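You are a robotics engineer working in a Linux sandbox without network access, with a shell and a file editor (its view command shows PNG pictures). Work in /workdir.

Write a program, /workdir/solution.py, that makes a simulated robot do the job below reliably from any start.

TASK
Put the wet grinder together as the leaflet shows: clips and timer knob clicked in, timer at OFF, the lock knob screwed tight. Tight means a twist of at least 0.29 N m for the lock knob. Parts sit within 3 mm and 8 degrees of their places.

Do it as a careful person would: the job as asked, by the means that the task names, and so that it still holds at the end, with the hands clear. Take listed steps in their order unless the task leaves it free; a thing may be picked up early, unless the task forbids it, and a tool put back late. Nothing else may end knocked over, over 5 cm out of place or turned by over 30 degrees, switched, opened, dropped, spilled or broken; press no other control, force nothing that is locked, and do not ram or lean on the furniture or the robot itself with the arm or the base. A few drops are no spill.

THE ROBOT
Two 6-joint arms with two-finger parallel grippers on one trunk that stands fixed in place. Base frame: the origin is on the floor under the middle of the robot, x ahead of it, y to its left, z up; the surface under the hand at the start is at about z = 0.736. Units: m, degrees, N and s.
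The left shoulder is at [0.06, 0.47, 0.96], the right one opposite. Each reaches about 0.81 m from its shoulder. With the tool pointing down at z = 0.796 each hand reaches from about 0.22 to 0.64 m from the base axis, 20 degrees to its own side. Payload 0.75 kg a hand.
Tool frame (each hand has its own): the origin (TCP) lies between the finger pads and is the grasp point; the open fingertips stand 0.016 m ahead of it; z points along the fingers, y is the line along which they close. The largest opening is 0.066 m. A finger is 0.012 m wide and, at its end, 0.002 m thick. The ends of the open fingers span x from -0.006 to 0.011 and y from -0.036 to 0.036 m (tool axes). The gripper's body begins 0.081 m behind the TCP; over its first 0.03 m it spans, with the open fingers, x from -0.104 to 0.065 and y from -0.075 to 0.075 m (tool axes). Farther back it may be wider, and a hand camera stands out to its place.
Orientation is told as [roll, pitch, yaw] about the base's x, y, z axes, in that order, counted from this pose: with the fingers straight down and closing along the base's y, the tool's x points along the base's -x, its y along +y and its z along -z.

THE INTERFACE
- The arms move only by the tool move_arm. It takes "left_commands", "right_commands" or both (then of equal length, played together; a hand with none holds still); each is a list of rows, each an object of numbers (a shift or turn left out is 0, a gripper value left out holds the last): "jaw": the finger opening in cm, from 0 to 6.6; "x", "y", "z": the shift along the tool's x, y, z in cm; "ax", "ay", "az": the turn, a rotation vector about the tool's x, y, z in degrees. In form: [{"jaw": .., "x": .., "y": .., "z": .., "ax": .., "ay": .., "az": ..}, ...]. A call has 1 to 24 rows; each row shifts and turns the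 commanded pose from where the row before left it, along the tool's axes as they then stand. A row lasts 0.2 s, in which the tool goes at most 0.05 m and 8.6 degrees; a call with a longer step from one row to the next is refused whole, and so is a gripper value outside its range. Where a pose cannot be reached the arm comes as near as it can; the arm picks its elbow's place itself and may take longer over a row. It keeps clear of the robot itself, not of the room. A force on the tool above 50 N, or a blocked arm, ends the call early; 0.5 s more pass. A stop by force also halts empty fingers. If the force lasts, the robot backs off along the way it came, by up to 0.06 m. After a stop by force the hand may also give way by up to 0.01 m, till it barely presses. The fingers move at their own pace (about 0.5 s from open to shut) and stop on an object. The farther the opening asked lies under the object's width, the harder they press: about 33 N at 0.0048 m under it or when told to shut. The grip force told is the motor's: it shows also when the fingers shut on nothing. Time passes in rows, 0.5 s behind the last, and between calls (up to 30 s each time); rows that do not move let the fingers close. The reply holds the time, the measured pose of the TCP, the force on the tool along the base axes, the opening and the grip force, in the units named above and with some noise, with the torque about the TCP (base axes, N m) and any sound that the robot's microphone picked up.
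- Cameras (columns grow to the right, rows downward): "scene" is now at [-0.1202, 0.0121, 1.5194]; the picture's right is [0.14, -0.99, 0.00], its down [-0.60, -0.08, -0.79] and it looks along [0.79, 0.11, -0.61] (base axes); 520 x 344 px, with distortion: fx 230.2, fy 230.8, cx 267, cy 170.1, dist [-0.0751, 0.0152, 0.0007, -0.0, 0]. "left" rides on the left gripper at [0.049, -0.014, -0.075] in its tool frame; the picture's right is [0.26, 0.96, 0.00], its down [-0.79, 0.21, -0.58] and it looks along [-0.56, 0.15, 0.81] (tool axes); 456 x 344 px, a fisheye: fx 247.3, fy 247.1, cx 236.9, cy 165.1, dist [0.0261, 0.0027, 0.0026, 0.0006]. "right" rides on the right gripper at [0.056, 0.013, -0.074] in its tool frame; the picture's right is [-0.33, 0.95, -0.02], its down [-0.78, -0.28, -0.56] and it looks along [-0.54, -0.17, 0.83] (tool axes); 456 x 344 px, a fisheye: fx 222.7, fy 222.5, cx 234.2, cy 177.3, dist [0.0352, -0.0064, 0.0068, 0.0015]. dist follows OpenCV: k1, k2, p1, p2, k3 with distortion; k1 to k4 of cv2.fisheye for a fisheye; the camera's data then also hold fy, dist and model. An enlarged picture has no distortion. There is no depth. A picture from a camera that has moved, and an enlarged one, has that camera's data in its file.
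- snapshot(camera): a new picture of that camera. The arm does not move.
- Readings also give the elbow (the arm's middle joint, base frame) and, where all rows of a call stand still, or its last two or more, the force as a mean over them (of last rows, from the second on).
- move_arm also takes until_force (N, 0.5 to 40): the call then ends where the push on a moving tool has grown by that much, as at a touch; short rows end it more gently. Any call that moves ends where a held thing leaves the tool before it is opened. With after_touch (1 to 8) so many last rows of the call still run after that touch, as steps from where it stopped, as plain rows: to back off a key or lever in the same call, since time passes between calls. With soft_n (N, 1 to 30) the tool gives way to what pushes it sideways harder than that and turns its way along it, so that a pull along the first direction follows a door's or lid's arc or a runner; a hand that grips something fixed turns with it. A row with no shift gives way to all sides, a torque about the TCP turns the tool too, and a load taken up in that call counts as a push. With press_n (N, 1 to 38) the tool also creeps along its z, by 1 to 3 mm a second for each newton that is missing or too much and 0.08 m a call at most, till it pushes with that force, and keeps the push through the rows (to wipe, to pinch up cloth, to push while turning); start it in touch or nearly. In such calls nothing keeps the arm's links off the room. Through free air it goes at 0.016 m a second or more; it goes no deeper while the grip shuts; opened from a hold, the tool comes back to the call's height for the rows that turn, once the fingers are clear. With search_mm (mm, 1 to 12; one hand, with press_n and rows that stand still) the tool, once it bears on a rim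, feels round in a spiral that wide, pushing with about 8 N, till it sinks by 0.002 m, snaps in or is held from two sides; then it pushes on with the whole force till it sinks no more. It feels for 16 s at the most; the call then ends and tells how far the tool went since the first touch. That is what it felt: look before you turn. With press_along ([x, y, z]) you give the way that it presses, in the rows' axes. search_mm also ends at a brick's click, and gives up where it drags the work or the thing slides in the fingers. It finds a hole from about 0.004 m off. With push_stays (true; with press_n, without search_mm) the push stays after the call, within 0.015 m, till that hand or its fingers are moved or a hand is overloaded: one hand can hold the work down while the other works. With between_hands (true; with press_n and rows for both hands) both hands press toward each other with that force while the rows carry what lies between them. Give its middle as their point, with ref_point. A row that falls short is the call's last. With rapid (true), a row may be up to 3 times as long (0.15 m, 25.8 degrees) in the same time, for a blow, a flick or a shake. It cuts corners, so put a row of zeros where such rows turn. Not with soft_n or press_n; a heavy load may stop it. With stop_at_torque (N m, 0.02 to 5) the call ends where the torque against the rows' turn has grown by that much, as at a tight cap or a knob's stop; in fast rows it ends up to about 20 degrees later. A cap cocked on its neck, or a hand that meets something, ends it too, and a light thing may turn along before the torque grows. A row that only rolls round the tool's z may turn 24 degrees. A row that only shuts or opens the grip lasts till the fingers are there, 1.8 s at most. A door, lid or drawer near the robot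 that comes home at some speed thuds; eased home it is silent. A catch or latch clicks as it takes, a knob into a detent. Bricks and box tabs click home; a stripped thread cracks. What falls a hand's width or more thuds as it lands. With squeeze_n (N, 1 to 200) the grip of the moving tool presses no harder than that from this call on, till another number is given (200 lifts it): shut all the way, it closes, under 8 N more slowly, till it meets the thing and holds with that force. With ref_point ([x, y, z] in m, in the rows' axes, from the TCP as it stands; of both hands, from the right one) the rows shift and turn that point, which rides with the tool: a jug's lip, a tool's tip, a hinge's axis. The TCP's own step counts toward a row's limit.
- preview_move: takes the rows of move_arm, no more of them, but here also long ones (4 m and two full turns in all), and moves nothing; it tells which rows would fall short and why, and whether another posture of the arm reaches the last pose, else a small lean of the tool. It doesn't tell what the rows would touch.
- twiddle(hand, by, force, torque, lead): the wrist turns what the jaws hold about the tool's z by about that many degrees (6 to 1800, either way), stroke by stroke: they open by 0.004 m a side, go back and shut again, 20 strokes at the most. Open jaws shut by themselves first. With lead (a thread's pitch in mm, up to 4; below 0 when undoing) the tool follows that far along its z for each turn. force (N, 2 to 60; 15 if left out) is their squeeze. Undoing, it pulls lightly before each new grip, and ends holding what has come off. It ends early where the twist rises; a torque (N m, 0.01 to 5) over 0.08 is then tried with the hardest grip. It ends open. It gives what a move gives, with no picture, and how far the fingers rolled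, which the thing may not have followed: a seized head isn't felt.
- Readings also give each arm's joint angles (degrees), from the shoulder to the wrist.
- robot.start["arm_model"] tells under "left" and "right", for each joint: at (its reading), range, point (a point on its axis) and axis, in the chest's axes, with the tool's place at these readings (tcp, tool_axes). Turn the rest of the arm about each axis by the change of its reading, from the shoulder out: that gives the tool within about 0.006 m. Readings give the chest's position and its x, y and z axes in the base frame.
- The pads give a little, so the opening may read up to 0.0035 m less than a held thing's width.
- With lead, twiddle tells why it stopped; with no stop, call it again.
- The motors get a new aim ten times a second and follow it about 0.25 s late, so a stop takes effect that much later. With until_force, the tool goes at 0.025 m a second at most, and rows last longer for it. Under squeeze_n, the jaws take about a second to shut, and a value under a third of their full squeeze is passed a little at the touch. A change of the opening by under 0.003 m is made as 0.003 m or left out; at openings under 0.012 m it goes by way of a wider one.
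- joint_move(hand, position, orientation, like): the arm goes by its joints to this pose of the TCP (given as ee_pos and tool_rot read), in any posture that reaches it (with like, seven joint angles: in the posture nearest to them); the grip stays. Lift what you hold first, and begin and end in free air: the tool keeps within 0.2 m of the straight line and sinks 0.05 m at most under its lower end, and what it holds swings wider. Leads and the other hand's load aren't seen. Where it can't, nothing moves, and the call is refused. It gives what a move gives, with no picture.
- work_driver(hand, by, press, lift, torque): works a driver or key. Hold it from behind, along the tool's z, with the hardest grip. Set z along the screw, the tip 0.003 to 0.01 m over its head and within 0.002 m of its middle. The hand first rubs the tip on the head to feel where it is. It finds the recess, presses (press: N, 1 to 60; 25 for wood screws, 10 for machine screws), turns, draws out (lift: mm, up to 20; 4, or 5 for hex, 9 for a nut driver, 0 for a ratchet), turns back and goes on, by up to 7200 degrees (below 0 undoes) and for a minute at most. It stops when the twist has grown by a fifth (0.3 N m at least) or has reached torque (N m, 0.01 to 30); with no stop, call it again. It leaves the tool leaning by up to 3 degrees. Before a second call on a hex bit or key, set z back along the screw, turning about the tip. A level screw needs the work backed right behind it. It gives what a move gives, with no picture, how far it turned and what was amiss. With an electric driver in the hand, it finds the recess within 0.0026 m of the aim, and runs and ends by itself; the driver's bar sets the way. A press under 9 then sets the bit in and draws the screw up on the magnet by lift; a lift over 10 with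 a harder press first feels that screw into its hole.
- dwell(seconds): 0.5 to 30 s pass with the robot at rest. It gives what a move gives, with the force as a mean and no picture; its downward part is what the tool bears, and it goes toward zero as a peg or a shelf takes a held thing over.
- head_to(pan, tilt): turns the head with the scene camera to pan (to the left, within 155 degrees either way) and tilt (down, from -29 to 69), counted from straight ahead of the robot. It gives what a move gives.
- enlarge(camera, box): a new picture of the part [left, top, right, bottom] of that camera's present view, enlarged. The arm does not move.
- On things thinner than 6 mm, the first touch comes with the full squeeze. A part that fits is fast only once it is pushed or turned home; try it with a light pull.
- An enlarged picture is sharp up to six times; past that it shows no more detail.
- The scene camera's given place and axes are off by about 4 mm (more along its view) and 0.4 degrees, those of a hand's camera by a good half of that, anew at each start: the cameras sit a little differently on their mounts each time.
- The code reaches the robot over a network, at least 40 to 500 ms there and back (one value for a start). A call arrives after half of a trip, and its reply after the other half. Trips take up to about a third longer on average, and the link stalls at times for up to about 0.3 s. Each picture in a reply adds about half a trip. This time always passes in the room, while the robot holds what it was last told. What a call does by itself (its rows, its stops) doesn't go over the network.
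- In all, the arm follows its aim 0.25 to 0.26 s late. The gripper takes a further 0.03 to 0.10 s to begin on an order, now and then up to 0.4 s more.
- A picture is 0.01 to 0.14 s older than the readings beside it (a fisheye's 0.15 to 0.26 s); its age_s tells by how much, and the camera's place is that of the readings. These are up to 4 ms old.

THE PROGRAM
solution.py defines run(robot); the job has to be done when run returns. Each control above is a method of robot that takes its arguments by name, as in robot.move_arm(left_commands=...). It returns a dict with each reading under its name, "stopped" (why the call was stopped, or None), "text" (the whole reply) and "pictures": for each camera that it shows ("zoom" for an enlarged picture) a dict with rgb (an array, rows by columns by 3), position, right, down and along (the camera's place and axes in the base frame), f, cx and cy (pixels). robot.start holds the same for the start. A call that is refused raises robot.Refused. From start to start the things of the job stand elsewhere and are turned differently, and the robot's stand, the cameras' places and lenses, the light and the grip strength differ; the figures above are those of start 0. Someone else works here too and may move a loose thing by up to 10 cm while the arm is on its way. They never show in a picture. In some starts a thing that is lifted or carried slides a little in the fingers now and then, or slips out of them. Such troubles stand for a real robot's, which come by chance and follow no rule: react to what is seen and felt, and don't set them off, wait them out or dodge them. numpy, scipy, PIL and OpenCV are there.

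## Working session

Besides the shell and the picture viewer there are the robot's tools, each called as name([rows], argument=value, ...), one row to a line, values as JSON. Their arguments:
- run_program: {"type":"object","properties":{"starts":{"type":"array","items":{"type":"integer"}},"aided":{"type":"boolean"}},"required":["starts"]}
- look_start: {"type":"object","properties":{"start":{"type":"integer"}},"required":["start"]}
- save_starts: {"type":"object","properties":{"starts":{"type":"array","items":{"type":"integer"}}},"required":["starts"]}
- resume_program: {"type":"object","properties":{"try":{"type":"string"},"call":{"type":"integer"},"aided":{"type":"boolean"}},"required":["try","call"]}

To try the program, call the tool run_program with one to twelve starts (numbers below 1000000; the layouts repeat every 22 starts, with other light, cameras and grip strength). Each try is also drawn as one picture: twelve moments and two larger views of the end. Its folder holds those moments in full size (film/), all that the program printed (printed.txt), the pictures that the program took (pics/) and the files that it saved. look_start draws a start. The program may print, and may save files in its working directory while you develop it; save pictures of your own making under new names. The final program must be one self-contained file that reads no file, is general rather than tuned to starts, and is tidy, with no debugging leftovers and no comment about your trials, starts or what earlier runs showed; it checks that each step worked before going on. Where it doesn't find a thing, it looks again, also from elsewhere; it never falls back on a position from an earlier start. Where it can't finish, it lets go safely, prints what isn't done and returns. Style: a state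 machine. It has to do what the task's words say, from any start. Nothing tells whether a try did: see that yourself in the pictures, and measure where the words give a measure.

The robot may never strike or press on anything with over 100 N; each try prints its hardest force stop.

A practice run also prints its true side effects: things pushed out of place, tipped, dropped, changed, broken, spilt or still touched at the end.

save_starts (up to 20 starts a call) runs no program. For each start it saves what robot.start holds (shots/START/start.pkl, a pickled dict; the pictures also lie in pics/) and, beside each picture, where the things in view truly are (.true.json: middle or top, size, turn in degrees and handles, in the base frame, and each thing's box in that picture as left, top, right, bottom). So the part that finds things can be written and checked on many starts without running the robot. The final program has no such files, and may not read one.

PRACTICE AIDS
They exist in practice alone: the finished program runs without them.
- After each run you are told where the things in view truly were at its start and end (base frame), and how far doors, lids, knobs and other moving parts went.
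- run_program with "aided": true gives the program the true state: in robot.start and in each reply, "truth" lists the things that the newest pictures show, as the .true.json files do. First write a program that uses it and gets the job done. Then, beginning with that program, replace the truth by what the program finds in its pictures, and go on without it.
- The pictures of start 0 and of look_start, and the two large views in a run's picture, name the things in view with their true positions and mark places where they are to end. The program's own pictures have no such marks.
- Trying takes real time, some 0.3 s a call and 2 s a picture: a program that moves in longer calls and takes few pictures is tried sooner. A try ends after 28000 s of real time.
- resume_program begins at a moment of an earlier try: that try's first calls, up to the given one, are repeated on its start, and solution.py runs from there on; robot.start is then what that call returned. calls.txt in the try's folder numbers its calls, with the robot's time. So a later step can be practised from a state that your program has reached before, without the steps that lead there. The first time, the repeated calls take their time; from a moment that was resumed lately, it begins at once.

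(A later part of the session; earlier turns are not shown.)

```bash
cd /workdir && sed -n 312,365p src/70_job.py && cat src/60_planner.py
```

```text
            arm.relax()
            after, lost = arm.tip(arm.hand.world), arm.width < plan.width - 5 * MM
            moved, lag = (after - before) * FLAT, (arm.tip(arm.pose_at(way[-1])) - after) * FLAT
            reach, extra = 25 * MM + np.linalg.norm(moved), np.clip(extra + 0.35 * lag / MM, -6, 6)
            base.T = shifted(base.T, moved / (1 + lost))
            self.belief.loosen(base, spread([4, 4, 0] + lost * np.abs(moved) / (3 * MM), (0, 0, 4)))
            self.look(base)
            note("pulled", arm.side, step / MM, moved / MM, extra, yaw_of(base.world) / DEG)
            shift = self.planner.base_shift(0.008)
            if shift is None or lost or k and np.linalg.norm(moved) < 3 * MM:
                return

    # states: one part after the other

    def choose(self):
        """Decides what the next part of the leaflet needs."""
        self.rounds, self.stage = self.rounds + 1, self.choose
        if not self.todo or self.rounds > 3 * PATIENCE or self.setbacks > PATIENCE:
            return self.finish
        part = self.part
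        if not part.found:
            return self.find
        if part.seated() and self.presses < (5 if part.name == "clip" else 3):
            return {"clip": self.click, "timer knob": self.click, "lock knob": self.screw}.get(part.name, self.tick_off)
        if part.name == "sleeve" and abs(self.skew()) > 4 * DEG:
            self.spin = -self.skew()
            return self.turn_cradle
        taken = [other.seat.T for other in self.scene.named(part.name) if other.done]
        plans = []
        for T in part.sized(part.kind.seats):
            if not any(np.allclose(T, other, atol=0.01) for other in taken):
                part.seat = Frame(T, self.scene.named(part.kind.on)[0])
                plans.append(self.planner.plan(part))
        self.plan = plan = min(plans, key=lambda plan: plan.cost)
        if plan.cost > 40 * (1 + self.setbacks):
            return self.examine
        part.seat, self.spin = plan.seat, plan.spin
        note("plan", part.name, plan.arm.side, plan.cost, 180 - tilt_of(plan.hand) / DEG, plan.stopover is not None, plan.spin / DEG)
        return self.turn_cradle if plan.spin else self.pick

    def look_round(self):
        """Looks from the head, with the hands out of the way, for all that is missing."""
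        scene = self.scene
        self.use(None)
        scene.check_base()
        scene.search(scene.head, scene.overview(), scene.parts)
        return self.choose

    def find(self):
        """Looks for the missing part, first from the head and then from the hands."""
        scene, part = self.scene, self.part
        self.look_round()
        for k, target in enumerate(scene.hiding_places(part)):
            if part.found:


# ---------------------------------------------------------------- planning holds and ways

PICK_GAP, RELEASE_GAP = 14 * MM, 7 * MM  # how much wider than a part the fingers open
HOVER = 35 * MM
ANY = (-np.inf, np.inf)
LEDGE = [pose(R=rot_z(a * DEG)) @ place(-133, 0, BASE_TOP + 27.9) for a in (-24, -12, 0, 12)]  # for a stone, beside the drum


def distances(points, obstacles, limit):
    low, high = (f(points.reshape(-1, 3), axis=0) for f in (np.min, np.max))
    near = [body for body in obstacles
            if np.linalg.norm(body.middle - np.clip(body.middle, low, high)) < 1.1 * body.shape.reach + limit]
    return np.min([np.full(points.shape[:-1], limit)] + [body.distance(points, limit) for body in near], axis=0)


def strain(arm, poses, care, shoulder=ANY):
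    """How awkward hand poses are for an arm whose shoulder should stay in a range; infinite where it does not reach them.

    The more care a heavy load or a fine fit needs, the more a stretched elbow counts.
    """
    q = arm.joints(poses)
    _, _, elbow, roll, pitch, spin = np.moveaxis(np.abs(q) / DEG, -1, 0)
    cost = ((0.12 + care) * (np.maximum(56 - elbow, 0) / 10) ** 2 + (np.maximum(47 - elbow, 0) / 9) ** 2
            + 0.2 * (roll / 70) ** 2 + 0.2 * (np.maximum(28 - pitch, 0) / 8) ** 2 + 0.25 * (spin / 140) ** 4)
    cost = cost + np.minimum(0.6 * np.abs(q[..., 1] - np.clip(q[..., 1], *shoulder)) / DEG, 5)
    return np.where(leeway(q) > 1.5 * DEG, cost, np.inf)


def crowding(arm, T, opening, obstacles, most=5 * MM, every=1):
    """How tight it is around the hand in a pose; infinite where it does not fit."""
    points, need = (values[::every] for values in arm.cloud(min(opening, WIDEST)))
    gaps = distances(apply(T, points), obstacles, 2 * most)
    for shaft in [apply(inverse(T), body.point(SHAFT)) for body in obstacles if body.name == "base"]:
        gaps, need = np.r_[gaps, arm.palm.shape.distance(shaft).min() - 3 * MM], np.r_[need, most]
    room = min((gaps / np.minimum(need, most)).min(), gaps.min() / MM)
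    return 1.5 * (2 - room) ** 3 + 100 * max(0.7 - room, 0) ** 2 if gaps.min() > -0.5 * most else np.inf


def stop_short(arm, T, opening, obstacles, slack, berth=5 * MM, every=1):
    """The cost of the lack of room around a pose, and how far over it, up to a slack, the hand best stops."""
    best = (np.inf, 0.0)
    for height in np.arange(slack, -MM, -5 * MM):
        cost = crowding(arm, shifted(T, height * UP), opening, obstacles, berth, every)
        best = min(best, (cost + 400 * height, height))
        if cost >= best[0]:
            break
    return best


class Options:
    """The poses in which a hand can hold a part that stands somewhere, by hold and by like turn of the part.

    Each of the helps is a cost, a spin of the cradle and a motion that brings the hand where the arm reaches better.
    """
    slack = 0.0  # how much higher the hand may stay where room is short

    def __init__(self, arm, part, where, grips, widths, extra, rise, obstacles, helps=(), shoulder=ANY):
        care = part.mass
        if part.name == "clip" and np.allclose(where, part.seat.world):
            care, where, obstacles = 1.0, part.goal, [body for body in obstacles if body.name != "stone"]
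        self.arm, self.widths, self.obstacles, self.berth = arm, widths, obstacles, part.kind.berth
        self.poses = (where @ part.sized(part.kind.alike))[None] @ grips[:, None]
        slant = self.poses[..., 2, 1]
        self.cost = np.where((self.poses[..., 2, 2] < 0.05) & (np.abs(slant) < 0.6), extra[:, None] + (slant / 0.3) ** 2, np.inf)
        fair = np.isfinite(self.cost)
        helps = [(0, 0, np.eye(4)), *helps]
        costs = [cost + sum(strain(arm, pose(z * UP) @ motion @ self.poses[fair], care, shoulder) for z in (0, rise))
                 for cost, _, motion in helps]
        self.spins = np.zeros(fair.shape)
        self.spins[fair] = np.array([spin for _, spin, _ in helps])[np.argmin(costs, axis=0)]
        self.cost[fair] += np.min(costs, axis=0)
        self.crowding, self.checks = np.zeros(fair.shape), np.zeros(fair.shape, int)

    def spin(self, hold):
        return self.spins[hold, self.cost[hold].argmin()]

    def best(self, hold=None):
        """The cost, the hold and the pose of the best option; the room is checked only as far as is needed."""
        while True:
            h = self.cost.min(1).argmin() if hold is None else hold
            index = h, self.cost[h].argmin()
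            if self.checks[index] == 2 or np.isinf(self.cost[index]):
                return self.cost[index], h, self.poses[index]
            every = 1 if self.checks[index] else 11
            cost = stop_short(self.arm, self.poses[index], self.widths[h], self.obstacles, self.slack, self.berth, every)[0]
            self.cost[index] += cost - self.crowding[index]
            self.crowding[index], self.checks[index] = cost, self.checks[index] + 1

    def favour(self, other, weight):
        """Prefers, for each hold, the poses in which the wrist stands as in the other's best."""
        best = other.poses[range(len(other.cost)), other.cost.argmin(1)]
        self.cost += weight * ((self.arm.joints(self.poses) - self.arm.joints(best[:, None]))[..., [3, 5]] ** 2).sum(-1)

    def shun(self, hands):
        """Makes the poses dearer in which the hand is turned as in one of these."""
        for hand in hands:
            self.cost += 2 * ((self.poses[..., :3, :3] * hand[:3, :3]).sum((-1, -2)) > 1 + 2 * np.cos(20 * DEG))

    def by_hold(self):
        return np.array([self.best(h)[0] for h in range(len(self.cost))])


class Plan:
    """Which arm takes a part in which hold, where it sets it down on the way, and how far the cradle is spun for it."""

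    def __init__(self, cost, arm, part, hold, hand, stopover=None, spin=0.0):
        self.cost, self.arm, self.part, self.stopover, self.spin = cost, arm, part, stopover, spin
        self.width = part.kind.holds[hold].width * part.scale
        self.seat, self.hand, self.grip = part.seat, hand, inverse(part.world) @ hand

    def over(self, height):
        """The hand's pose at a height over its hold on the part as that now stands."""
        return self.arm.above(self.part.world @ self.grip, height)

    def turned(self, angle):
        """The same plan with the hand farther round the part's axis."""
        plan = copy.copy(self)
        plan.grip = pose(R=rot_z(angle)) @ self.grip
        plan.hand = self.part.world @ plan.grip
        return plan


class Planner:
    def __init__(self, scene):
        self.scene = scene
        self.uneven = []  # places on the boards where nothing should be set down
        self.failed = []  # plans that did not work out
        self.fouling = {}  # by arm and kind: how near the hand comes to the part itself in each hold

    def rise(self, part):
        """How high over its seat a part is free to move sideways."""
        bottom = apply(part.seat.world, part.cloud())[:, 2].min()
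        rim = self.scene.drum.point(self.scene.drum.shape.top * UP)[2] if "cradle" in (part.name, part.kind.on) else 0
        return max(part.entry, rim - bottom) + 10 * MM

    def options(self, arm, part, where, gap, rise, extra, helps=(), shoulder=ANY):
        grips = self.grips(part, part.kind.holds)
        widths = [hold.width * part.scale + gap for hold in part.kind.holds]
        if (arm, part.kind) not in self.fouling:
            self.fouling[arm, part.kind] = np.array([crowding(arm, part.world @ T, width - gap + PICK_GAP, [part], 2.5 * MM)
                                                     for T, width in zip(grips, widths)])
        return Options(arm, part, where, grips, widths, extra + self.fouling[arm, part.kind], rise,
                       self.scene.obstacles(part), helps, shoulder)

    @staticmethod
    def shoulder_ranges(arm, part, point):
        """The shoulder's angles for taking a part at a point and for setting it down. It may not lift a stone far out."""
        if part.name != "stone":
            return ANY, ANY
        angle = np.clip(arm.joints(tool_pose(point, heading_of(point - arm.root[:3, 3]), 22 * DEG))[1], 28 * DEG, 47 * DEG)
        return (-np.inf, angle), (angle, np.inf)

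    @staticmethod
    def grips(part, holds):
        grips = part.sized([hold.T for hold in holds])
        grips[:, :3, 3] += (part.scale - 1) * grips[:, :3, :3] @ FINGERTIP
        return grips

    def spins(self, part):
        angles = np.arange(-180, 180, 15) * DEG if part.kind.on == "cradle" else []
        return [(1 + 0.5 * abs(angle), angle, about(self.scene.base.at, rot_z(angle))) for angle in angles]

    def plan(self, part):
        """The easiest way to bring a part to its seat."""
        arms, own = self.scene.arms, np.array([hold.cost for hold in part.kind.holds])
        take, seat, lower, plans = {}, {}, {}, []
        for arm in arms:
            higher, lower[arm] = self.shoulder_ranges(arm, part, part.at)
            take[arm] = self.options(arm, part, part.world, PICK_GAP, HOVER, 0 * own, [(3, 0, arm.leaning(part.at, 12 * DEG))], higher)
            take[arm].shun([plan.hand for plan in self.failed if plan.arm is arm and plan.part is part])
            options = self.options(arm, part, part.seat.world, RELEASE_GAP, part.entry + 7 * MM, own, self.spins(part), lower[arm])
            options.slack = part.kind.slack
            seat[arm] = options.by_hold()
            take[arm].favour(options, 0.4 * (part.mass > HEAVY))
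            costs = take[arm].by_hold() + seat[arm]
            h = costs.argmin()
            plans.append(Plan(costs[h], arm, part, *take[arm].best(h)[1:], spin=options.spin(h)))
        best, detour = min(plans, key=lambda plan: plan.cost), 5.0
        if best.cost > detour + min(costs.min() for costs in seat.values()):
            legs = []
            for where in self.stopovers(part):
                down = [self.options(arm, part, where, RELEASE_GAP, HOVER, take[arm].cost.min(1) + detour, (), lower[arm])
                        for arm in arms if np.isfinite(take[arm].cost).any()]
                up = [self.options(arm, part, where, PICK_GAP, HOVER, seat[arm], (), self.shoulder_ranges(arm, part, where[:3, 3])[0])
                      for arm in arms if np.isfinite(seat[arm]).any()]
                legs += [(a.cost.min() + b.cost.min(), a, b, where) for a in down for b in up
                         if a.cost.min() + b.cost.min() < best.cost]
            for bound, down, up, where in sorted(legs, key=lambda leg: leg[0]):
                if bound > best.cost - 0.5:
                    break
                if down.cost.min() + up.best()[0] < best.cost and down.best()[0] + up.best()[0] < best.cost:
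                    best = Plan(down.best()[0] + up.best()[0], down.arm, part, *take[down.arm].best(down.best()[1])[1:], where)
        return best

    def stopovers(self, part):
        """Free places on the boards, the base and the fitted cover where a part can lie for a new hold."""
        scene, base = self.scene, self.scene.base
        radius = np.linalg.norm(part.shape.half[:2])
        top = base.shape.solids[0].corners
        middle, half = (top.max(0) + top.min(0)) / 2, np.ptp(top, axis=0) / 2 - radius - 6 * MM
        rim = [middle + half * (x, y, 0) for s in (-1, 1) for t in np.linspace(-0.85, 0.85, 7) for x, y in ((s, t), (t, s))]
        rim += list(0.06 * Round.spokes(1, 0.7))
        spots = scene.ground(np.vstack([base.point(rim), GRID[::3, ::3].reshape(-1, 3)]), part)
        foot = radius * (0.65 if part.name == "stone" else 1) + 4 * MM
        around = scene.ground(spots[:, None] + foot * Round.spokes(1, 0.7), part, -3 * MM)
        free = distances(spots + 8 * MM * UP, scene.known(part, base), 0.1) > radius + 8 * MM
        free &= (np.ptp(around[..., 2], axis=1) < MM) & (spots[:, 2] > scene.table.at[2] + MM)
        for point in self.uneven + [base.at, scene.drum.at]:
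            free &= np.linalg.norm((spots - point)[:, :2], axis=1) > radius + 0.07
        free &= np.linalg.norm(spots - base.point(MM * np.array(STUB)), axis=1) > radius + 8 * MM
        free |= (around[..., 2] > base.point(0.17 * UP)[2]).all(1)
        far = np.max([np.linalg.norm((spots - arm.root[:3, 3])[:, :2], axis=1) for arm in scene.arms], axis=0)
        on_base = np.arange(len(spots)) < len(rim)
        chosen, free = list(np.flatnonzero(free & on_base)), free & ~on_base
        for _ in range(16):
            if free.any():
                chosen.append(np.where(free, far, np.inf).argmin())
                free &= np.linalg.norm(spots - spots[chosen[-1]], axis=1) > 0.03
        rest = part.kind.rests[1 if part.name == "clip" else 0]
        ledge = [T for T in base.world @ base.sized(LEDGE) if distances(T[:3, 3], scene.known(part, base, scene.drum), 0.1) > radius]
        return ledge * (part.name == "stone") + [part.resting(spots[k], rot_z(yaw * DEG) @ rest)
                                                 for k in chosen for yaw in np.arange(0, part.kind.period(rest), 20)]

    def settings(self, arm, where, rise):
        """The options for setting down the held part as it now lies in the hand."""
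        return Options(arm, arm.held, where, arm.hand.seen_from(arm.held)[None], [arm.width + RELEASE_GAP], np.zeros(1),
                       rise, self.scene.obstacles(arm.held), [(4, 0, arm.leaning(where[:3, 3], 4 * DEG))],
                       (arm.q[1], np.inf) if arm.spent else ANY)

    def placing(self, arm, where, rise):
        """The best pose of the hand for setting down the held part at a place, if there is one."""
        options = self.settings(arm, where, rise)
        options.slack = arm.held.kind.slack
        cost, _, T = options.best()
        return T if cost < np.inf else None

    def resting_place(self, arm):
        """The free place where the held part is most easily set down, if there is one."""
        places = [(self.settings(arm, where, HOVER), where) for where in self.stopovers(arm.held)]
        best = (np.inf, None)
        for options, where in sorted(places, key=lambda place: place[0].cost.min()):
            if options.cost.min() < best[0] and options.best()[0] < best[0]:
                best = (options.best()[0], where)
        return best[1]

    def pressing(self, part, busy):
        """The plan for pressing on a part with the shut fingertips."""
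        presses, plans = CLIP_PRESSES if part.name == "clip" else KNOB_PRESSES, []
        helps = [(0.4 * cost, spin, motion) for cost, spin, motion in self.spins(part) if not self.scene.helper]
        for arm in (arm for arm in self.scene.arms if arm is not self.scene.helper):
            extra = np.array([press.cost for press in presses]) + 0.5 * (arm is not busy)
            options = Options(arm, part, part.world, self.grips(part, presses), 0 * extra, extra, 10 * MM,
                              self.scene.obstacles(part), helps)
            cost, h, T = options.best()
            plans.append(Plan(cost, arm, part, 0, T, spin=options.spin(h)))
        return self.cheapest(plans, f"no hand can press the {part.name}")

    def steadying(self, arm, stone):
        """The pose in which shut fingertips rest on a stone's outer end, leaning away from the other hand."""
        outward = unit((stone.at - self.scene.cradle.at) * FLAT)
        R = rotation(25 * DEG * np.cross(UP, outward)) @ rot_z(heading_of(outward) - arm.sign * np.pi / 2) @ FINGERS_DOWN
        return pose(stone.at + stone.scale * (14 * outward + 28 * UP) * MM - R @ FINGERTIP, R)

    @staticmethod
    def cheapest(plans, complaint):
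        best = min(plans, key=lambda plan: plan.cost)
        if np.isinf(best.cost):
            raise Trouble(complaint)
        return best

    # drawing things nearer

    def base_shift(self, worth):
        """The straight shift that brings the base nearest to the arms, clear of all else, if it gains enough reach."""
        scene, base = self.scene, self.scene.base
        foot = base.shape.solids[1]
        outline = foot.surface(0.02)
        outline = outline[(outline[:, 2] < 2 * MM) & (foot.distance(outline + 0.02 * UP) > -MM)]
        outline = base.point(np.vstack([outline + z * UP for z in (-0.04, 0.005, 0.015, 0.04)]))
        shifts = np.array([(x, y, 0) for x in np.arange(0, -0.2, -0.005) for y in np.arange(-0.08, 0.081, 0.005)])
        length, moved = np.linalg.norm(shifts, axis=1), outline + shifts[:, None]
        overhang = (np.polyval(scene.front, moved[..., 1]) - moved[..., 0]).max(1)
        left, right = (np.linalg.norm((base.at + shifts - arm.root[:3, 3])[:, :2], axis=1) for arm in scene.arms)
        cost = (np.maximum(right, 0.53) + 1.5 * np.maximum(right, 0.6) + 0.4 * np.maximum(left, 0.53)
                + np.maximum(left, 0.6) + 3 * np.maximum(left, 0.62) + 0.1 * length + 1.2 * np.maximum(overhang, 0))
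        free = (overhang < 40 * MM) & (moved[..., 0].min(1) > 0.21) & (cost < cost[length.argmin()] - worth) & (length > 12 * MM)
        needs = [(other, other.distance(outline, (3 if other in scene.boards else 8) * MM).min() - MM)
                 for other in scene.boards + scene.known(base)]
        for shift in shifts[free][np.argsort(cost[free])]:
            if all(other.distance(outline + share * shift, 8 * MM).min() > need
                   for share in np.linspace(1, 0, 12) for other, need in needs):
                return shift
        return None

    def pulling(self, shift, busy):
        """The plan for taking the base by its shaft so as to shift it, if an arm reaches."""
        base, plans = self.scene.base, []
        for arm in self.scene.arms:
            own = np.array([hold.cost for hold in base.kind.holds]) + 0.3 * (arm is not busy)
            options = self.options(arm, base, base.world, 2 * PICK_GAP, HOVER, own)
            options.cost += 4 * (1 - (options.poses[..., :3, 1] @ unit(shift)) ** 2)
            options.cost += 2 * (arm.joints(options.poses)[..., 5] / (100 * DEG)) ** 4
            cost, h, T = options.best()
            plans += [Plan(cost, arm, base, h, T)] * int(cost < np.inf)
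        return min(plans, key=lambda plan: plan.cost, default=None)

    @staticmethod
    def towing(arm, step):
        """Postures that draw the fingertips along a step.

        The hand swings round them, so that waist and wrist do the work and shoulder and elbow stand still.
        """
        T, shoulder, postures = arm.hand.world, arm.shoulder.at * FLAT, []
        tip, wrist = apply(T, np.array([FINGERTIP, -WRIST * UP])) * FLAT
        reach, hand = np.linalg.norm(wrist - shoulder), np.linalg.norm(wrist - tip)
        side = np.sign(np.cross(shoulder - tip, wrist - tip)[2])
        for share in eased(int(np.linalg.norm(step) / (4 * MM)) + 3):
            inward = shoulder - tip - share * step
            cos = (inward @ inward + hand ** 2 - reach ** 2) / (2 * np.linalg.norm(inward) * hand)
            turn = heading_of(inward) + side * np.arccos(np.clip(cos, -1, 1)) - heading_of(wrist - tip)
            q = arm.joints(shifted(about(tip, rot_z(turn)) @ T, share * step))
            if not -0.35 < cos < 1 or leeway(q) < 0:
                break
            postures.append(np.r_[q[0], arm.q[1:3], q[3:]])
        return np.array(postures)

    def skimming(self, arm):
        """Postures in which the elbow raises the held part a little, it is towed nearer as far as there is room, and set down."""
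        part, obstacles, bend = arm.held, self.scene.obstacles(arm.held), np.eye(6)[2] * DEG
        points = np.vstack([apply(part.seen_from(arm.hand), part.cloud()), arm.cloud(arm.width)[0][::3]])

        def room(q):
            return distances(apply(arm.pose_at(q), points), obstacles, 10 * MM).min()

        way = [arm.q - bend, arm.q - 2.5 * bend]
        for q in self.towing(arm, 0.1 * unit((arm.shoulder.at - part.at) * FLAT)):
            if room(q - 2.5 * bend) < 5 * MM:
                break
            way.append(q - 2.5 * bend)
        while room(way[-1]) > 0 and leeway(way[-1]) > -3 * DEG:
            way.append(way[-1] + 0.4 * bend)
        return np.array(way)

    # turning things on the shaft

    @staticmethod
    def arc(arm, T, hub, angle):
        """How a hand that holds something as in T best turns it about the vertical: a cost, where it starts, how far it gets."""
        step = np.copysign(5 * DEG, angle)
        ring = np.array([about(hub, rot_z(k * step)) for k in range(144)]) @ T
        costs = strain(arm, ring, 0)
        costs[1:][np.abs(np.diff(arm.joints(ring), axis=0)).max(1) > 15 * DEG] = np.inf
        for count in range(min(int(angle / step) + 1, 60), 0, -1):
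            worst = np.lib.stride_tricks.sliding_window_view(costs, count + 1).max(1)
            if worst.min() < 0.75:
                return worst.min(), ring[worst.argmin()], step * min(angle / step, count)
        return np.inf, T, 0.0

    def stroke(self, part, angle, busy):
        """The plan for taking a part that sits on the shaft so as to turn it by as much of an angle as can be."""
        plans = []
        for arm in self.scene.arms:
            options = self.options(arm, part, part.world, PICK_GAP, 0, np.array([hold.cost for hold in part.kind.holds]))
            for h in np.unique(options.poses[:, 0, 2, 0].round(1), return_index=True)[1]:
                cost, T, spin = self.arc(arm, options.poses[h, 0], part.at, angle)
                cost += part.kind.holds[h].cost + 0.5 * (arm is not busy) + 2 * abs(angle) / max(abs(spin), DEG)
                cost += crowding(arm, T, options.widths[h], self.scene.obstacles()) + strain(arm, shifted(T, HOVER * UP), 0)
                plans.append(Plan(cost, arm, part, h, T, spin=spin))
        return self.cheapest(plans, f"no hand can turn the {part.name}")

    # ways through free air

    @staticmethod
    def ladder(arm, q, ceiling):
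        """Postures that raise the hand step by step, drawing it in where the arm does not reach."""
        rungs, T = [q], arm.pose_at(q)
        while T[2, 3] < ceiling:
            T = arm.above(T, 15 * MM)
            for _ in range(12):
                q = arm.joints(T)
                if q[4] >= min(18 * DEG, rungs[0][4]) and abs(q[3] - rungs[-1][3]) < 15 * DEG:
                    break
                T = pose(T[:3, 3], arm.pose_at(np.r_[q[:3], rungs[-1][3:]])[:3, :3])
            if leeway(q) < -2 * DEG:
                break
            rungs.append(q)
        return np.array(rungs)

    @staticmethod
    def paced(corners, pace):
        """Postures, one for each row, along a line of postures."""
        corners = np.vstack([np.linspace(a, b, int(np.abs(b - a).max() / 0.1) + 2)[:-1]
                             for a, b in zip(corners, corners[1:])] + [corners[-1:]])
        poses = [forward(q)[0] for q in corners]
        steps = np.array([difference(b, a) for a, b in zip(poses, poses[1:])])
        rows = np.max([np.linalg.norm(steps[:, :3], axis=1) / 0.042, np.linalg.norm(steps[:, 3:], axis=1) / (7.8 * DEG),
                       np.abs(np.diff(corners, axis=0)).max(1) / (14 * DEG)], axis=0) / pace
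        way = np.r_[0, np.cumsum(rows + 1e-6)]
        peak = (corners[:, 1] + corners[:, 2] / 2).argmin()
        stations = np.union1d(eased(int(way[-1]) + 3) * way[-1], [way[peak]] * int(0.01 < way[peak] < way[-1] - 0.01))
        return np.array([np.interp(stations, way, joint) for joint in corners.T]).T

    def route(self, arm, goal, jaw, lift):
        """Postures that raise the hand by at least the lift and lead it, with what it holds, over everything to a pose."""
        widths = np.linspace(arm.width, min(jaw, WIDEST), int(abs(jaw - arm.width) / 0.025 + 1.8))
        points, obstacles = np.vstack([arm.cloud(width)[0][::3] for width in widths]), self.scene.obstacles(arm.held)
        if arm.held:
            points = np.vstack([points, apply(arm.held.seen_from(arm.hand), arm.held.cloud())])
        if leeway(arm.joints(goal)) < -2 * DEG:
            raise Trouble(f"the {arm.side} arm does not reach that far")
        ladders = [self.ladder(arm, q, self.scene.table.at[2] + 0.36) for q in (arm.q, arm.joints(goal))]
        heights = [np.array([arm.pose_at(q)[2, 3] for q in ladder]) for ladder in ladders]
        best = (-np.inf, 0, 0)
        for level in np.arange(min(h[0] for h in heights), max(h[-1] for h in heights) + 0.02, 0.02):
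            i, j = (min((h < max(level, h[0] + least)).sum(), len(h) - 1) for h, least in zip(heights, (lift, 0)))
            corners = self.crossing(arm, ladders[0][i], ladders[1][j])
            way = np.vstack([np.linspace(a, b, int(np.abs((b - a) * [3, 3, 2, 1, 1, 0.5]).max() / 0.1) + 2)
                             for a, b in zip(corners, corners[1:])])
            room = min(distances(apply(arm.pose_at(self.levelled(arm, q, goal)), points), obstacles, 20 * MM).min() for q in way)
            best = max(best, (room - 0.01 * level, i, j))
            if room >= min((16 + 3 * arm.load) * MM, 0.1 * np.abs(corners[-1] - corners[0]).max() - 2 * MM, 19 * MM):
                break
        _, i, j = best
        corners = np.vstack([ladders[0][:i], self.crossing(arm, ladders[0][i], ladders[1][j]), ladders[1][:j][::-1]])
        return np.array([self.levelled(arm, q, goal) for q in self.paced(corners, 0.55 if arm.load > LIGHT else 1.0)])

    @staticmethod
    def crossing(arm, a, b):
        """The corners of the way between two postures.

        Where it is stretched, the arm first goes up in shoulder and elbow, then down in both.
        """
        if min(a[2], b[2]) > arm.stretched - 3 * DEG * (arm.load < LIGHT):
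            return np.array([a, b])
        foot = a + (b - a) * np.clip((a[2] - arm.stretched) / (a[2] - b[2] + 1e-9), 0, 1)
        start, end = (foot, b) if b[2] < a[2] else (a, foot)
        top = (end if b[2] < a[2] else start).copy()
        top[1:3] = np.minimum(start, end)[1:3] - 0.6 * DEG * (arm.load > LIGHT and not arm.spent)
        top[4] = min(top[4] + ((end if b[2] < a[2] else start) - top).sum(), HIGHEST[4])
        return np.array([a, start, top, end, b])

    @staticmethod
    def levelled(arm, q, goal):
        """The posture with the wrist set so that the hand leans as much as at its goal and a heavy load stays level."""
        if arm.load < HEAVY:
            return q
        T = arm.pose_at(q)
        upright = rotation(np.cross(T[:3, :3] @ goal[2, :3], UP))
        return np.r_[q[:3], arm.joints(about(apply(T, -WRIST * UP), upright) @ T)[3:]]
```

```bash
cd /workdir && cat src/50_scene.py; cat dev/dbg.py | head -120; cat dev/hook.py
```

```text
# ---------------------------------------------------------------- finding things

CELL = 4 * MM
GRID = np.stack(np.meshgrid(np.arange(0.18, 0.92, CELL), np.arange(-0.64, 0.64, CELL), 0.0, indexing="ij"), -1)[:, :, 0]
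CUBE = np.array([(x, y, z) for x in (-1, 1) for y in (-1, 1) for z in (-1, 1)])


class Palette:
    """Sorts colours by their log ratios of red and of blue to green."""
    NAMES = ("wood", "table", "grey", "yellow", "red", "blue", "green")

    def __init__(self):
        self.centres = np.array([(0.23, -0.45), (-0.16, -0.16), (0.03, -0.08), (0.27, -1.15), (0.85, -0.25),
                                 (-0.42, 0.38), (-0.46, -0.55)])
        self.widths = np.array([(0.07, 0.1), (0.06, 0.08), (0.06, 0.08), (0.1, 0.3), (0.25, 0.3), (0.2, 0.2), (0.15, 0.15)])
        self.wood_light = 165.0

    def classify(self, rgb):
        tone = np.log(rgb + 5)
        hue = tone[..., [0, 2]] - tone[..., 1:2]
        odds = np.exp(-0.5 * (((hue[..., None, :] - self.centres) / self.widths) ** 2).sum(-1)) / self.widths.prod(1)
        return hue, odds / (odds.sum(-1, keepdims=True) + 1e-9)

    def adapt(self, rgb):
        """Takes on the light and the colour cast of a picture of the table."""
        rgb = rgb[rgb.max(-1) > 70]
        for _ in range(3):
            hue, shares = self.classify(rgb)
            for k in range(3):
                self.centres[k] = np.average(hue, axis=0, weights=shares[:, k] + 1e-9)
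        self.wood_light = np.average(rgb.max(-1), weights=shares[:, 0] + 1e-9)

    def share(self, colour, rgb):
        shares = self.classify(rgb)[1]
        low, high = {"dark": (-1, 0.55), "grey": (0.2, 1.1), "white": (0.62, 9)}.get(colour, (None, None))
        if low is None:
            return shares[..., self.NAMES.index(colour)]
        light = rgb.max(-1) / self.wood_light
        return shares[..., 2] * np.clip(0.5 + 4 * np.minimum(light - low, high - light), 0, 1)


class Eye:
    """A camera that takes whole and enlarged pictures."""

    def __init__(self, robot, name, camera):
        self.robot, self.name, self.camera = robot, name, camera
        self.lens = View(robot.start["pictures"][name], camera)
        self.palette = Palette()

    def whole(self):
        return View(self.robot.snapshot(camera=self.name)["pictures"][self.name], self.camera)

    def zoom(self, points):
        uv = self.lens.project(points)
        low = np.clip(uv.min(0), 0, self.lens.size - 30)
        high = np.clip(uv.max(0), low + 30, self.lens.size)
        reply = self.robot.enlarge(camera=self.name, box=np.r_[low, high].tolist())
        return View(reply["pictures"]["zoom"], self.camera)

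    def close_up(self, point, radius):
        return self.zoom(point + radius * (CUBE * [1, 1, 0]) @ self.camera.world[:3, :3].T)


class Scene:
    """Where the table, the boards and the parts are."""

    def __init__(self, robot, belief, arms):
        self.robot, self.belief, self.arms = robot, belief, arms
        self.parts = [Part(kind) for kind in catalogue() for _ in range(max(1, len(kind.seats)))]
        self.base, self.drum, self.cradle = (self.named(name)[0] for name in ("base", "drum", "cradle"))
        self.table = Body(Shape(box(100, 1200, -900, 900, -200, 0, drawn=False)))
        belief.put(self.table, None, pose((0, 0, 0.74)), spread((0, 0, 8), 0))
        self.deck = Body(DECK)
        self.boards = []
        self.helper = None  # the arm that holds the work down while the other works
        self.sides = {arm: self.table.at + (0.57, arm.sign * 0.29, 0) for arm in arms}
        self.front = None  # the table's near edge, as a line that gives x for y
        self.palette = Palette()
        self.head = Eye(robot, "scene", Frame())
        self.eyes = {arm: Eye(robot, arm.side, arm.camera) for arm in arms}

    def named(self, name):
        return [part for part in self.parts if part.name == name]

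    def known(self, *without):
        return [part for part in self.parts if part.found and part not in without]

    def screens(self):
        """All that can stand in the way of a look."""
        return self.known() + [body for arm in self.arms for body in arm.fingers]

    def obstacles(self, *without):
        hand = [self.helper.palm, *self.helper.fingers] if self.helper else []
        return self.known(*without) + self.boards + [self.table, self.deck] + hand

    def supports(self, part):
        """What the part can lie on, from the table up, each with its height."""
        tops = [(self.table, 0)] + [(board, BOARD) for board in self.boards]
        tops += [(body, TOPS[body.name]) for body in self.known(part) if body.name in TOPS]
        return sorted(((body, body.point(top * MM * UP)[2]) for body, top in tops), key=lambda support: support[1])

    def ground(self, points, part=None, brink=3 * MM):
        """The points let down onto what is under them, or onto a board whose edge is nearer than the brink."""
        points = np.array(points, float)
        for body, height in self.supports(part):
            margin = brink if body in self.boards else 3 * MM
            points[body.distance(points * FLAT + (height - 4 * MM) * UP, margin + MM) < margin, 2] = height
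        return points

    def grounded(self, part, T, eye):
        """A pose moved along the line of sight onto the highest support that is then under it."""
        middle, bottom = apply(T, part.shape.middle), apply(T, part.cloud())[:, 2].min()
        for _, height in self.supports(part)[::-1]:
            shift = (middle - eye) * (height - bottom) / (middle - eye)[2]
            if abs(self.ground([middle + shift], part, min(part.shape.half[:2].min(), 0.02))[0, 2] - height) < MM:
                break
        return shifted(T, shift)

    # the table and the boards

    def overview(self):
        return self.head.zoom(GRID[[0, -1]][:, [0, 160, -1]].reshape(-1, 3) + (self.table.at[2] + 0.02) * UP)

    def survey(self):
        self.robot.head_to(pan=0, tilt=47)
        told = camera_pose(self.robot.snapshot(camera="scene")["pictures"]["scene"])
        self.belief.put(self.head.camera, None, told, spread(5, 0.4))
        wide = self.overview()
        self.palette.adapt(sample(wide.rgb, wide.project(self.ground(GRID[30:140, 40:-40]))))
        self.map_table(wide)
        self.search(self.head, wide, self.parts)
        self.map_table(wide)

    def map_table(self, view):
        level = GRID + self.table.at[2] * UP
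        rgb = sample(view.rgb, view.project(level))
        green = self.palette.share("table", rgb) > 0.5
        green &= rgb[..., 1] > 0.62 * np.median(rgb[green, 1])
        green = cv2.morphologyEx(green.astype(np.uint8), cv2.MORPH_OPEN, np.ones((2, 7)))
        self.table_area = cv2.fillConvexPoly(0 * green, cv2.convexHull(cv2.findNonZero(green)), 1) > 0
        y, x = GRID[0, 60:-60, 1], GRID[self.table_area.argmax(0)[60:-60], 0, 0]
        self.front = np.polyfit(y, x, 1)

        wood = self.palette.share("wood", sample(view.rgb, view.project(level + BOARD * MM * UP))) > 0.5
        wood[wood] = view.unhidden(level[wood] + BOARD * MM * UP, [self.base] * self.base.found)
        wood = cv2.morphologyEx((wood & self.table_area).astype(np.uint8), cv2.MORPH_OPEN, np.ones((3, 3)))
        _, patches = cv2.connectedComponents(wood)
        wood &= np.bincount(patches.ravel())[patches] > 24
        self.boards = []
        for side in (-1, 1):
            cells = GRID[(wood > 0) & (side * (GRID[..., 1] - self.corridor(wood)) > 0)]
            if len(cells) > 300:
                corners = cv2.boxPoints(cv2.minAreaRect(np.float32(cells[:, :2] / MM)))
                shape = Shape(Block([(x, y, z) for x, y in corners for z in (-100, BOARD)], drawn=False))
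                self.boards.append(Body(shape, parent=self.table))

    @staticmethod
    def corridor(wood):
        """The y that parts the wood into a left and a right board."""
        y, split = GRID[wood > 0, 1], 0.0
        for _ in range(5):
            if y.min() < split < y.max():
                split = (np.percentile(y[y < split], 90) + np.percentile(y[y > split], 10)) / 2
        return split

    # parts

    def unexplained(self, part, view):
        """The ground's cells, and those in front of which is something unknown and not much larger than the part."""
        ground = self.ground(GRID, part) + 3 * MM * UP
        rgb = sample(view.rgb, view.project(ground))
        strange = self.palette.share("wood", rgb) + self.palette.share("table", rgb) < 0.7
        strange[strange] = view.unhidden(ground[strange], self.screens())
        low = ground[..., 2] < self.table.at[2] + 0.015
        if part.shape.reach < 0.12:
            large = cv2.blur(np.float32(strange & low), (20, 20)) > 0.85
            strange &= cv2.dilate(np.uint8(large), np.ones((23, 23))) == 0
        return ground, strange & self.table_area & (part.handled | low)

    def candidates(self, part, view):
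        """Spots of the ground, best first, over which a patch has the part's colour and size."""
        ground, strange = self.unexplained(part, view)
        share = self.palette.share(part.kind.colour, sample(view.rgb, view.project(ground))) * strange
        width = np.sqrt(part.shape.half[0] * part.shape.half[1]) / CELL
        patch = cv2.GaussianBlur(share, (0, 0), 0.6 * width) - 0.8 * cv2.GaussianBlur(share, (0, 0), 1.5 * width)
        peaks = (patch == cv2.dilate(patch, np.ones((5, 5)))) & (patch > max(0.03, 0.2 * patch.max()))
        spots = ground[peaks][np.argsort(-patch[peaks])[:5]] - 3 * MM * UP
        sight = view.camera.at - spots
        return spots + sight * [1, 1, 0] / sight[:, 2:] * min(part.shape.half.min(), BASE_TOP * MM)

    def guesses(self, part, view, spot):
        """Poses near a spot, best first, in which the part's outline meets edges."""
        pixel, reach, scored = view.pixel_size(spot), part.shape.reach, []
        blur = float(np.clip(round(0.03 * reach / pixel), 1, 5))
        for rest in part.kind.rests:
            for yaw in np.arange(0, part.kind.period(rest), 6 if reach > 0.08 else 12):
                part.T = part.resting(spot, rot_z(yaw * DEG) @ rest)
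                _, uv, normals = view.outline(part, self.known(), 2 * blur + 1)
                if len(uv) > 10:
                    shift, score = view.best_shift(uv, normals, int((8 * MM + 0.4 * reach) / pixel), blur)
                    moved = view.project(part.middle + np.diag([MM, MM, 0]))
                    by = np.linalg.solve((moved[:2] - moved[2]).T / MM, shift)
                    scored.append((score, shifted(part.T, np.r_[by, 0])))
        best = []
        for score, T in sorted(scored, key=lambda entry: -entry[0]):
            if all(np.linalg.norm(difference(T, other)[3:]) > 40 * DEG for other in best):
                best.append(T)
        return [self.grounded(part, T, view.camera.at) for T in best[:3]]

    def try_pose(self, part, view, T):
        """Fits the part from a pose on the ground; gives how well edges and colour bear it out."""
        radius = part.shape.half[:2].min() * 0.8 if part.last_seen and part.shape.reach < 0.08 else 6 * MM
        around = self.ground(apply(T, part.shape.middle) + radius * CUBE, part)[:, 2]
        rise = 6 if np.ptp(around) > MM else 1.5 if part.name == "stone" else 0.4
        tilt = 10 if np.ptp(around) > MM and part.last_seen else 0.3
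        self.belief.put(part, self.table, inverse(self.table.T) @ T, spread((20, 20, rise), (tilt, tilt, 15)))
        match, = self.belief.fit([(view, part)], self.screens(), (9, 6, 4, 3, 2)[2 * (part.shape.reach < 0.08):])
        fitting = min(self.tinted(part, view) / part.kind.tint, self.apart(part, view) / 0.4)
        hidden = len(view.outline(part)[0]) - match.count
        if part is self.base and not self.stub_shows(view):
            fitting = min(fitting, 0.6)
        refuted = sum(np.linalg.norm(point - part.at) < 6 * MM for point in part.last_seen)
        inside = any(other.distance(part.middle[None], MM)[0] < -2 * MM for other in self.known(part))
        return match.score * match.count / (match.count + 4 + 0.3 * hidden) * min(1.0, fitting) * 0.85 ** refuted * (not inside)

    def tinted(self, part, view, *also):
        """The share of the part that shows in its colour."""
        rgb = view.colours(part, self.screens())
        return sum(self.palette.share(colour, rgb).sum() for colour in (part.kind.colour, *also)) / (len(rgb) + 1)

    def stub_shows(self, view):
        """Whether the base has its dark timer stub where its pose would put it."""
        inner, outer = (np.median(sample(view.rgb, view.project(self.base.point(MM * (STUB + r * Round.spokes(1, 0.3))))))
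                        for r in (4.5, 11))
        return inner < 0.7 * outer

    def apart(self, part, view):
        """The share of the ground around a part that shows bare, as it does not around a picture of the part."""
        ring = self.ground(part.middle + (part.shape.reach + 4 * MM) * Round.spokes(1, 0.15), part)
        ring = ring[view.unhidden(ring + MM * UP, self.screens() + [part])]
        rgb = sample(view.rgb, view.project(ring))
        bare = self.palette.share("wood", rgb) + self.palette.share("table", rgb)
        return np.maximum(bare, ring[:, 2] > self.table.at[2] + 0.02).sum() / (len(ring) + 0.1)

    def trial(self, part, view, T):
        """The score and the pose that a fit from a pose would give."""
        memory = self.belief.remember()
        result = self.try_pose(part, view, T), view, part.world
        self.belief.recall(memory)
        return result

    @staticmethod
    def rivals(part, view, T):
        """Turned or shifted poses that are easily mistaken for a given one."""
        angles = [a for a in (-12, 12, 90, 180, 270) if abs(a) < part.kind.period(np.eye(3))]
        pivots = [apply(T, part.shape.middle), T[:3, 3]][:1 + (np.linalg.norm(part.shape.middle[:2]) > MM)]
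        aside = 0.1 * part.shape.reach * unit((T[:3, 3] - view.camera.at) * FLAT)
        return [about(pivot, rot_z(a * DEG)) @ T for pivot in pivots for a in angles] + [shifted(T, s * aside) for s in (-1, 1)]

    def search(self, eye, wide, wanted):
        """Looks for those of the wanted parts that are missing."""
        ground = self.ground(GRID[self.table_area][::3])
        self.palette = eye.palette = Palette()
        self.palette.adapt(sample(wide.rgb, wide.project(ground[wide.shows(wide.project(ground))])))
        views = []
        for part in sorted((p for p in wanted if not p.found), key=lambda p: -p.shape.reach):
            part.found = bool(part.lost_at_seat and self.in_seat(part, eye) or self.on_ground(part, eye, wide, views))

    def on_ground(self, part, eye, wide, views):
        """Whether a missing part shows lying somewhere. The close-ups that this takes are added to the views."""
        best, reach = (0, None, None), part.shape.reach
        for spot in self.candidates(part, wide):
            middle = spot + part.shape.half[2] * UP
            radius = max(1.15 * reach, reach + 0.02, 0.15 * np.linalg.norm(middle - eye.camera.at))
            view = next((v for v, r in views if r < 1.4 * radius
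                         and v.shows(v.project(middle), 1.1 * reach / v.pixel_size(middle))), None)
            if view is None:
                view = eye.close_up(middle, radius)
                views.append((view, radius))
            part.parent, part.scale = None, self.belief.scale
            best = max([best] + [self.trial(part, view, T) for T in self.guesses(part, view, spot)], key=first)
            if best[0] > 0.55:
                break
        before = 0.25
        while best[0] > before + 0.03:
            before, view, T = best
            best = max([best] + [self.trial(part, view, rival) for rival in self.rivals(part, view, T)], key=first)
        score, view, T = best
        if score > 0.44:
            self.try_pose(part, view, self.grounded(part, T, view.camera.at))
            self.read_mark(part, view)
        return score > 0.44

    def in_seat(self, part, eye):
        """Whether a part shows in its seat."""
        memory, self.palette = self.belief.remember(), eye.palette
        self.belief.put(part, part.seat.parent, part.seat.T, spread((2, 2, 3), 3))
        if eye.lens.shows(eye.lens.project(part.middle)):
            view = eye.close_up(part.middle, part.shape.reach + 0.04)
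            match = self.belief.observe(view, [part], self.screens(), []).get(part)
            note("in seat", part.name, match and match.score, self.tinted(part, view), self.bared(part, view))
            if match and match.score > 0.4 and self.tinted(part, view) > part.kind.tint and self.bared(part, view) < 0.34:
                return True
        self.belief.recall(memory)
        return False

    def bared(self, part, view):
        """How clearly the edges show that the part should hide."""
        others, scores = [body for body in self.screens() if body is not part], []
        for body in self.known(part):
            points, uv, normals = view.outline(body, others)
            scores += list(view.agreement(uv, normals)[part.hides(body.point(points), view.camera.at)]) if len(uv) else []
        return sum(scores) / (len(scores) + 30)

    def hiding_places(self, part):
        """Where the hands should look for a part that the head does not see."""
        top = self.base.point(BASE_TOP * MM * UP)
        places = part.last_seen[-1:] + part.last_seen[:-1][:1]
        for arm, side in self.sides.items():
            places += [top + (x, arm.sign * 0.06, 0) for x in (0.06, -0.06)] + [side + (x, 0, 0) for x in (0.15, -0.1)]
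        return self.ground(places)

    def read_mark(self, part, view):
        """Turns the timer knob round if its white mark shows on the other half of its fin."""
        if part.name == "timer knob":
            points = part.point(np.array([(s * x, y, 24.6) for s in (1, -1) for y in (-1.5, 0, 1.5) for x in range(5, 12)]) * MM)
            if view.unhidden(points, self.screens()).all() and unit(part.local(view.camera.at))[2] > 0.4:
                ahead, behind = sample(view.rgb, view.project(points))[:, 1].reshape(2, 3, -1).mean(2).max(1)
                if behind > 1.3 * ahead:
                    part.T = part.T @ pose(R=rot_z(np.pi))

    # looking from a hand

    def calibrate_camera(self, arm):
        """Finds how the camera sits on its hand from where it shows the fingers."""
        view = self.eyes[arm].lens
        start = self.belief.sweep(view, arm.fingers, arm.fingers)
        self.belief.fit([(view, finger) for finger in arm.fingers], arm.fingers, (6, 4, 3, 2, 1.5), start)

    def look(self, arm, lead=(), view=None):
        """Updates the belief from a picture of a hand's camera; gives the parts that are not where they were expected."""
        view, self.palette = view or self.eyes[arm].whole(), self.eyes[arm].palette
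        groups = [[part for part in lead if (part is arm.held) == held] for held in (False, True)]
        amiss = self.amiss(view, self.belief.observe(view, self.known(), self.screens(), groups))
        for part in set(lead) - set(amiss):
            self.read_mark(part, view)
        return amiss

    def inspect(self, arm, part, *beside):
        """Looks at a part that may have been nudged or lie tilted; tells whether it is there."""
        view, memory, results = self.eyes[arm].whole(), self.belief.remember(), []
        for handicap, doubt in ((0, spread((1, 1, 0.2), (0.2, 0.2, 2))), (0.15, spread((5, 5, 3), (12, 12, 8)))):
            self.belief.recall(memory)
            self.belief.loosen(part, doubt)
            there = (self.base if part.done else part) not in self.look(arm, [part, *beside], view)
            score = Match(view, part, self.screens(), 1).score - handicap
            results.append((there and (score > 0.35 or not handicap), score, self.belief.remember()))
            if part.done or score > 0.6:
                break
        there, _, memory = max(results, key=lambda result: result[:2])
        self.belief.recall(memory)
        return there

    def amiss(self, view, matches):
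        built = {part: match.count * (match.score - SEEN) for part, match in matches.items() if part.done and part.name != "stone"}
        amiss = [self.base] * int(sum(built.values()) < -8 or built.get(self.cradle, 0) < -25)
        colourless = [part for part in self.named("clip") if part in matches and self.tinted(part, view, "wood") < 0.45]
        return amiss + [part for part, match in matches.items() if not part.done and (match.score < SEEN or part in colourless)]

    def check_base(self):
        """Looks whether the base has moved, and finds it again if it has."""
        view = self.head.close_up(self.base.middle, 0.3)
        built, memory, fits = [part for part in self.parts if part.done], self.belief.remember(), []
        for shift, turn in ((0.5, 0.3), (15, 4), (45, 10)):
            self.belief.recall(memory)
            self.belief.loosen(self.base, spread((shift, shift, 0), (0, 0, turn)))
            matches = self.belief.observe(view, built, self.screens(), [])
            fits.append((sum(match.count * match.score for match in matches.values()) - shift, self.belief.remember()))
            if self.base in matches and matches[self.base].score > 0.7:
                break
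        self.belief.recall(max(fits, key=first)[1])
        if self.cradle in matches:
            self.check_cradle(view)

    def check_cradle(self, view):
        """Finds how far the cradle is turned on the shaft."""
        cradle, screens = self.cradle, self.screens() + [arm.palm for arm in self.arms]
        start, fits = cradle.T, [(0.25, cradle.T)]
        for angle in range(-90, 90, 3):
            cradle.T = start @ pose(R=rot_z(angle * DEG))
            _, uv, normals = view.outline(cradle, screens)
            fits.append((view.agreement(uv, normals, 1).sum() / (len(uv) + 20) + 0.05 * (angle == 0), cradle.T))
        cradle.T = max(fits, key=first)[1]
        self.belief.loosen(cradle, spread(0, (0, 0, 3 * (cradle.T is not start))))
class Proxy:
    def __init__(s,robot): s.r=robot;s.n=0;s.t=0;s.truth=None;s.log=[]
    def __getstate__(s): return dict(n=s.n,t=s.t,truth=None,log=[])
    def __setstate__(s,d): s.__dict__.update(d)
    def __getattr__(s,k):
        a=getattr(s.__dict__['r'],k)
        if k in('start','Refused'): return a
        def f(**kw):
            s.n+=1;r=a(**kw);s.t=r.get('time_s',s.t)
            if r.get('pictures'): s.truth=r.get('truth')
            s.log.append((s.n,k,kw,{x:y for x,y in r.items() if x!='pictures'}))
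            x=[l for l in r['text'].splitlines() if any(w in l.lower() for w in('sound','heard','click','thud','crack'))]
            if x: note('SOUND',x)
            return r
        return f
PX=None;LOGF=None;NP=[0];JOB=None
def note(*w):
    print('%d %.0fs'%(PX.n,PX.t),*[np.round(x,1 if np.abs(x).max()>.9 else 3).tolist() if isinstance(x,(np.ndarray,float)) else x for x in w],file=LOGF,flush=True)
_ob=Belief.observe
def _observe(self,view,bodies,others,*a,**k):
    m=_ob(self,view,bodies,others,*a,**k);p=JOB.todo[0] if JOB.todo else None
    cv2.imwrite('v%03d.jpg'%PX.n,overlay(view,list(m)+(JOB.arm.fingers if JOB.arm else []),others,label=' '*22+'%s %s'%(JOB.now,p and p.name)))
    pickle.dump(dict(lens={k:v for k,v in vars(view).items() if k in('focus','centre','lens','dist')},cam=view.camera.world,scale=self.scale,truth=PX.truth,state=JOB.now,side=JOB.arm and JOB.arm.side,hand=JOB.arm and JOB.arm.hand.world,width=JOB.arm and JOB.arm.width,
        bodies=[(JOB.scene.parts.index(b),b.name,b.world,getattr(b.parent,'name','grip'),m[b].score if b in m else None) for b in bodies]),open('w%03d.pkl'%PX.n,'wb'))
    s=' '.join('%s:%.2f/%d'%(b.name[:4],x.score,x.count) for b,x in m.items() if b in(p,JOB.scene.base,JOB.scene.cradle) or x.score<.4)
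    e=''
    for b in m:
        T=[b.middle-t['centre'] for t in PX.truth or [] if TRUE.get(t['name'])==b.name]
        if T and b in(p,JOB.scene.base): e+=' %s%s'%(b.name[:4],(min(T,key=np.linalg.norm)*1000).round(1).tolist())
    note('  look',len(m),s,e);return m
Belief.observe=_observe
class Done(Exception): pass
def tr(name,near):
    return min([t for t in PX.truth if TRUE.get(t['name'])==name],key=lambda t:np.linalg.norm(near-t['centre']))
def save(self,name):
    class Pk(pickle.Pickler):
        def persistent_id(s,o):
            if isinstance(o,type) and globals().get(o.__name__) is o and o.__module__==Job.__module__: return o.__name__
            return SHAPES.get(id(o))
    with open('ck_%03d_%s_%s.pkl'%(PX.n,self.now,name.split()[0]),'wb') as f: Pk(f).dump(self)
def _step(self,state):
    self.now=state.__name__;name=self.todo[0].name if self.todo else '-'
    note('==',self.now,name,'cpu %.0f mem %d'%(time.process_time(),__import__('resource').getrusage(0).ru_maxrss>>10))
    save(self,name)
    if STOP(self.now,name): raise Done
    try: return state()
    except Trouble as t: note('TROUBLE',t);raise
Job.step=_step
View.__getstate__=lambda s:{k:v for k,v in vars(s).items() if k not in('rgb','tone','fields','raw')}
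KINDS=catalogue();catalogue=lambda:KINDS
SHAPES={**{id(k):('kind',i) for i,k in enumerate(KINDS)},**{id(k.shape):('shape',i) for i,k in enumerate(KINDS)},**{id(v):('finger',i) for i,v in FINGERS.items()}}
STOP=lambda state,part:False
RESUME=None;AFTER=None
def unpickle(path):
    class Up(pickle.Unpickler):
        def persistent_load(s,i): return globals()[i] if isinstance(i,str) else FINGERS[i[1]] if i[0]=='finger' else KINDS[i[1]] if i[0]=='kind' else KINDS[i[1]].shape
    J=Up(open(path,'rb')).load();J.planner.fouling={}
    if hasattr(J,'upright') and not hasattr(J,'drag'):
        J.stage=J.choose;J.drag=12.;J.rounds=J.presses=0;J.bearing=J.upright;J.scene.sides={a:J.scene.table.at+(.57,a.sign*.29,0) for a in J.arms}
        for p in J.scene.parts: p.done=p not in J.todo;p.fast=False
        for a in J.arms: a.snapped=False;J.scene.eyes[a].palette=Palette()
    return J
def run(robot):
    global PX,LOGF,JOB
    LOGF=open('log.txt','w')
    try:
        if RESUME and robot.start.get('time_s',1)>0:
            JOB=unpickle(RESUME);PX=JOB.robot;PX.r=robot
            AFTER(JOB) if AFTER else JOB.run(getattr(JOB,JOB.now))
        else:
            pickle.dump(robot.start,open('start.pkl','wb'));PX=Proxy(robot);JOB=Job(PX);JOB.run()
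    except Done: pass
    except Exception: print(traceback.format_exc()[-900:])
    save(JOB,'END');pickle.dump(PX.log,open('calls.pkl','wb'));print('left:',[p.name for p in JOB.todo][:1])
Arm.spent=False;Part.handled=False;Planner.failed=[]
Part.lost_at_seat=False;Job.retries=0
Scene.helper=None
import pickle,time,os,sys,traceback
np.set_printoptions(suppress=True,linewidth=200,precision=3)
def overlay(view,bodies,others,k=1.5,label=''):
    im=cv2.resize(cv2.cvtColor(view.raw,cv2.COLOR_RGB2BGR),None,fx=k,fy=k,interpolation=cv2.INTER_CUBIC)
    for b in bodies:
        _,uv,n=view.outline(b,others,gap=2.5)
        if len(uv):
            for p,s in zip((uv+.5)*k-.5,view.agreement(uv,n)): cv2.circle(im,(int(p[0]*8),int(p[1]*8)),6,(0,255,0) if s>.3 else (255,0,255),-1,cv2.LINE_AA,3)
    cv2.putText(im,label,(2,14),0,.5,(0,0,0),3);cv2.putText(im,label,(2,14),0,.5,(0,255,255))
    return im
_vi=View.__init__
def _vinit(self,picture,camera): _vi(self,picture,camera);self.raw=np.asarray(picture['rgb'],np.uint8)
View.__init__=_vinit
TRUE={'grinder motor base':'base','drive coupling':'coupling','grinder drum':'drum','seal collar':'collar','roller cradle':'cradle','roller stone':'stone','batter wiper':'wiper','thrust washer':'washer','drum cover':'cover','axle clip':'clip','lock knob':'lock knob','timer knob':'timer knob','pressure sleeve':'sleeve'}
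```

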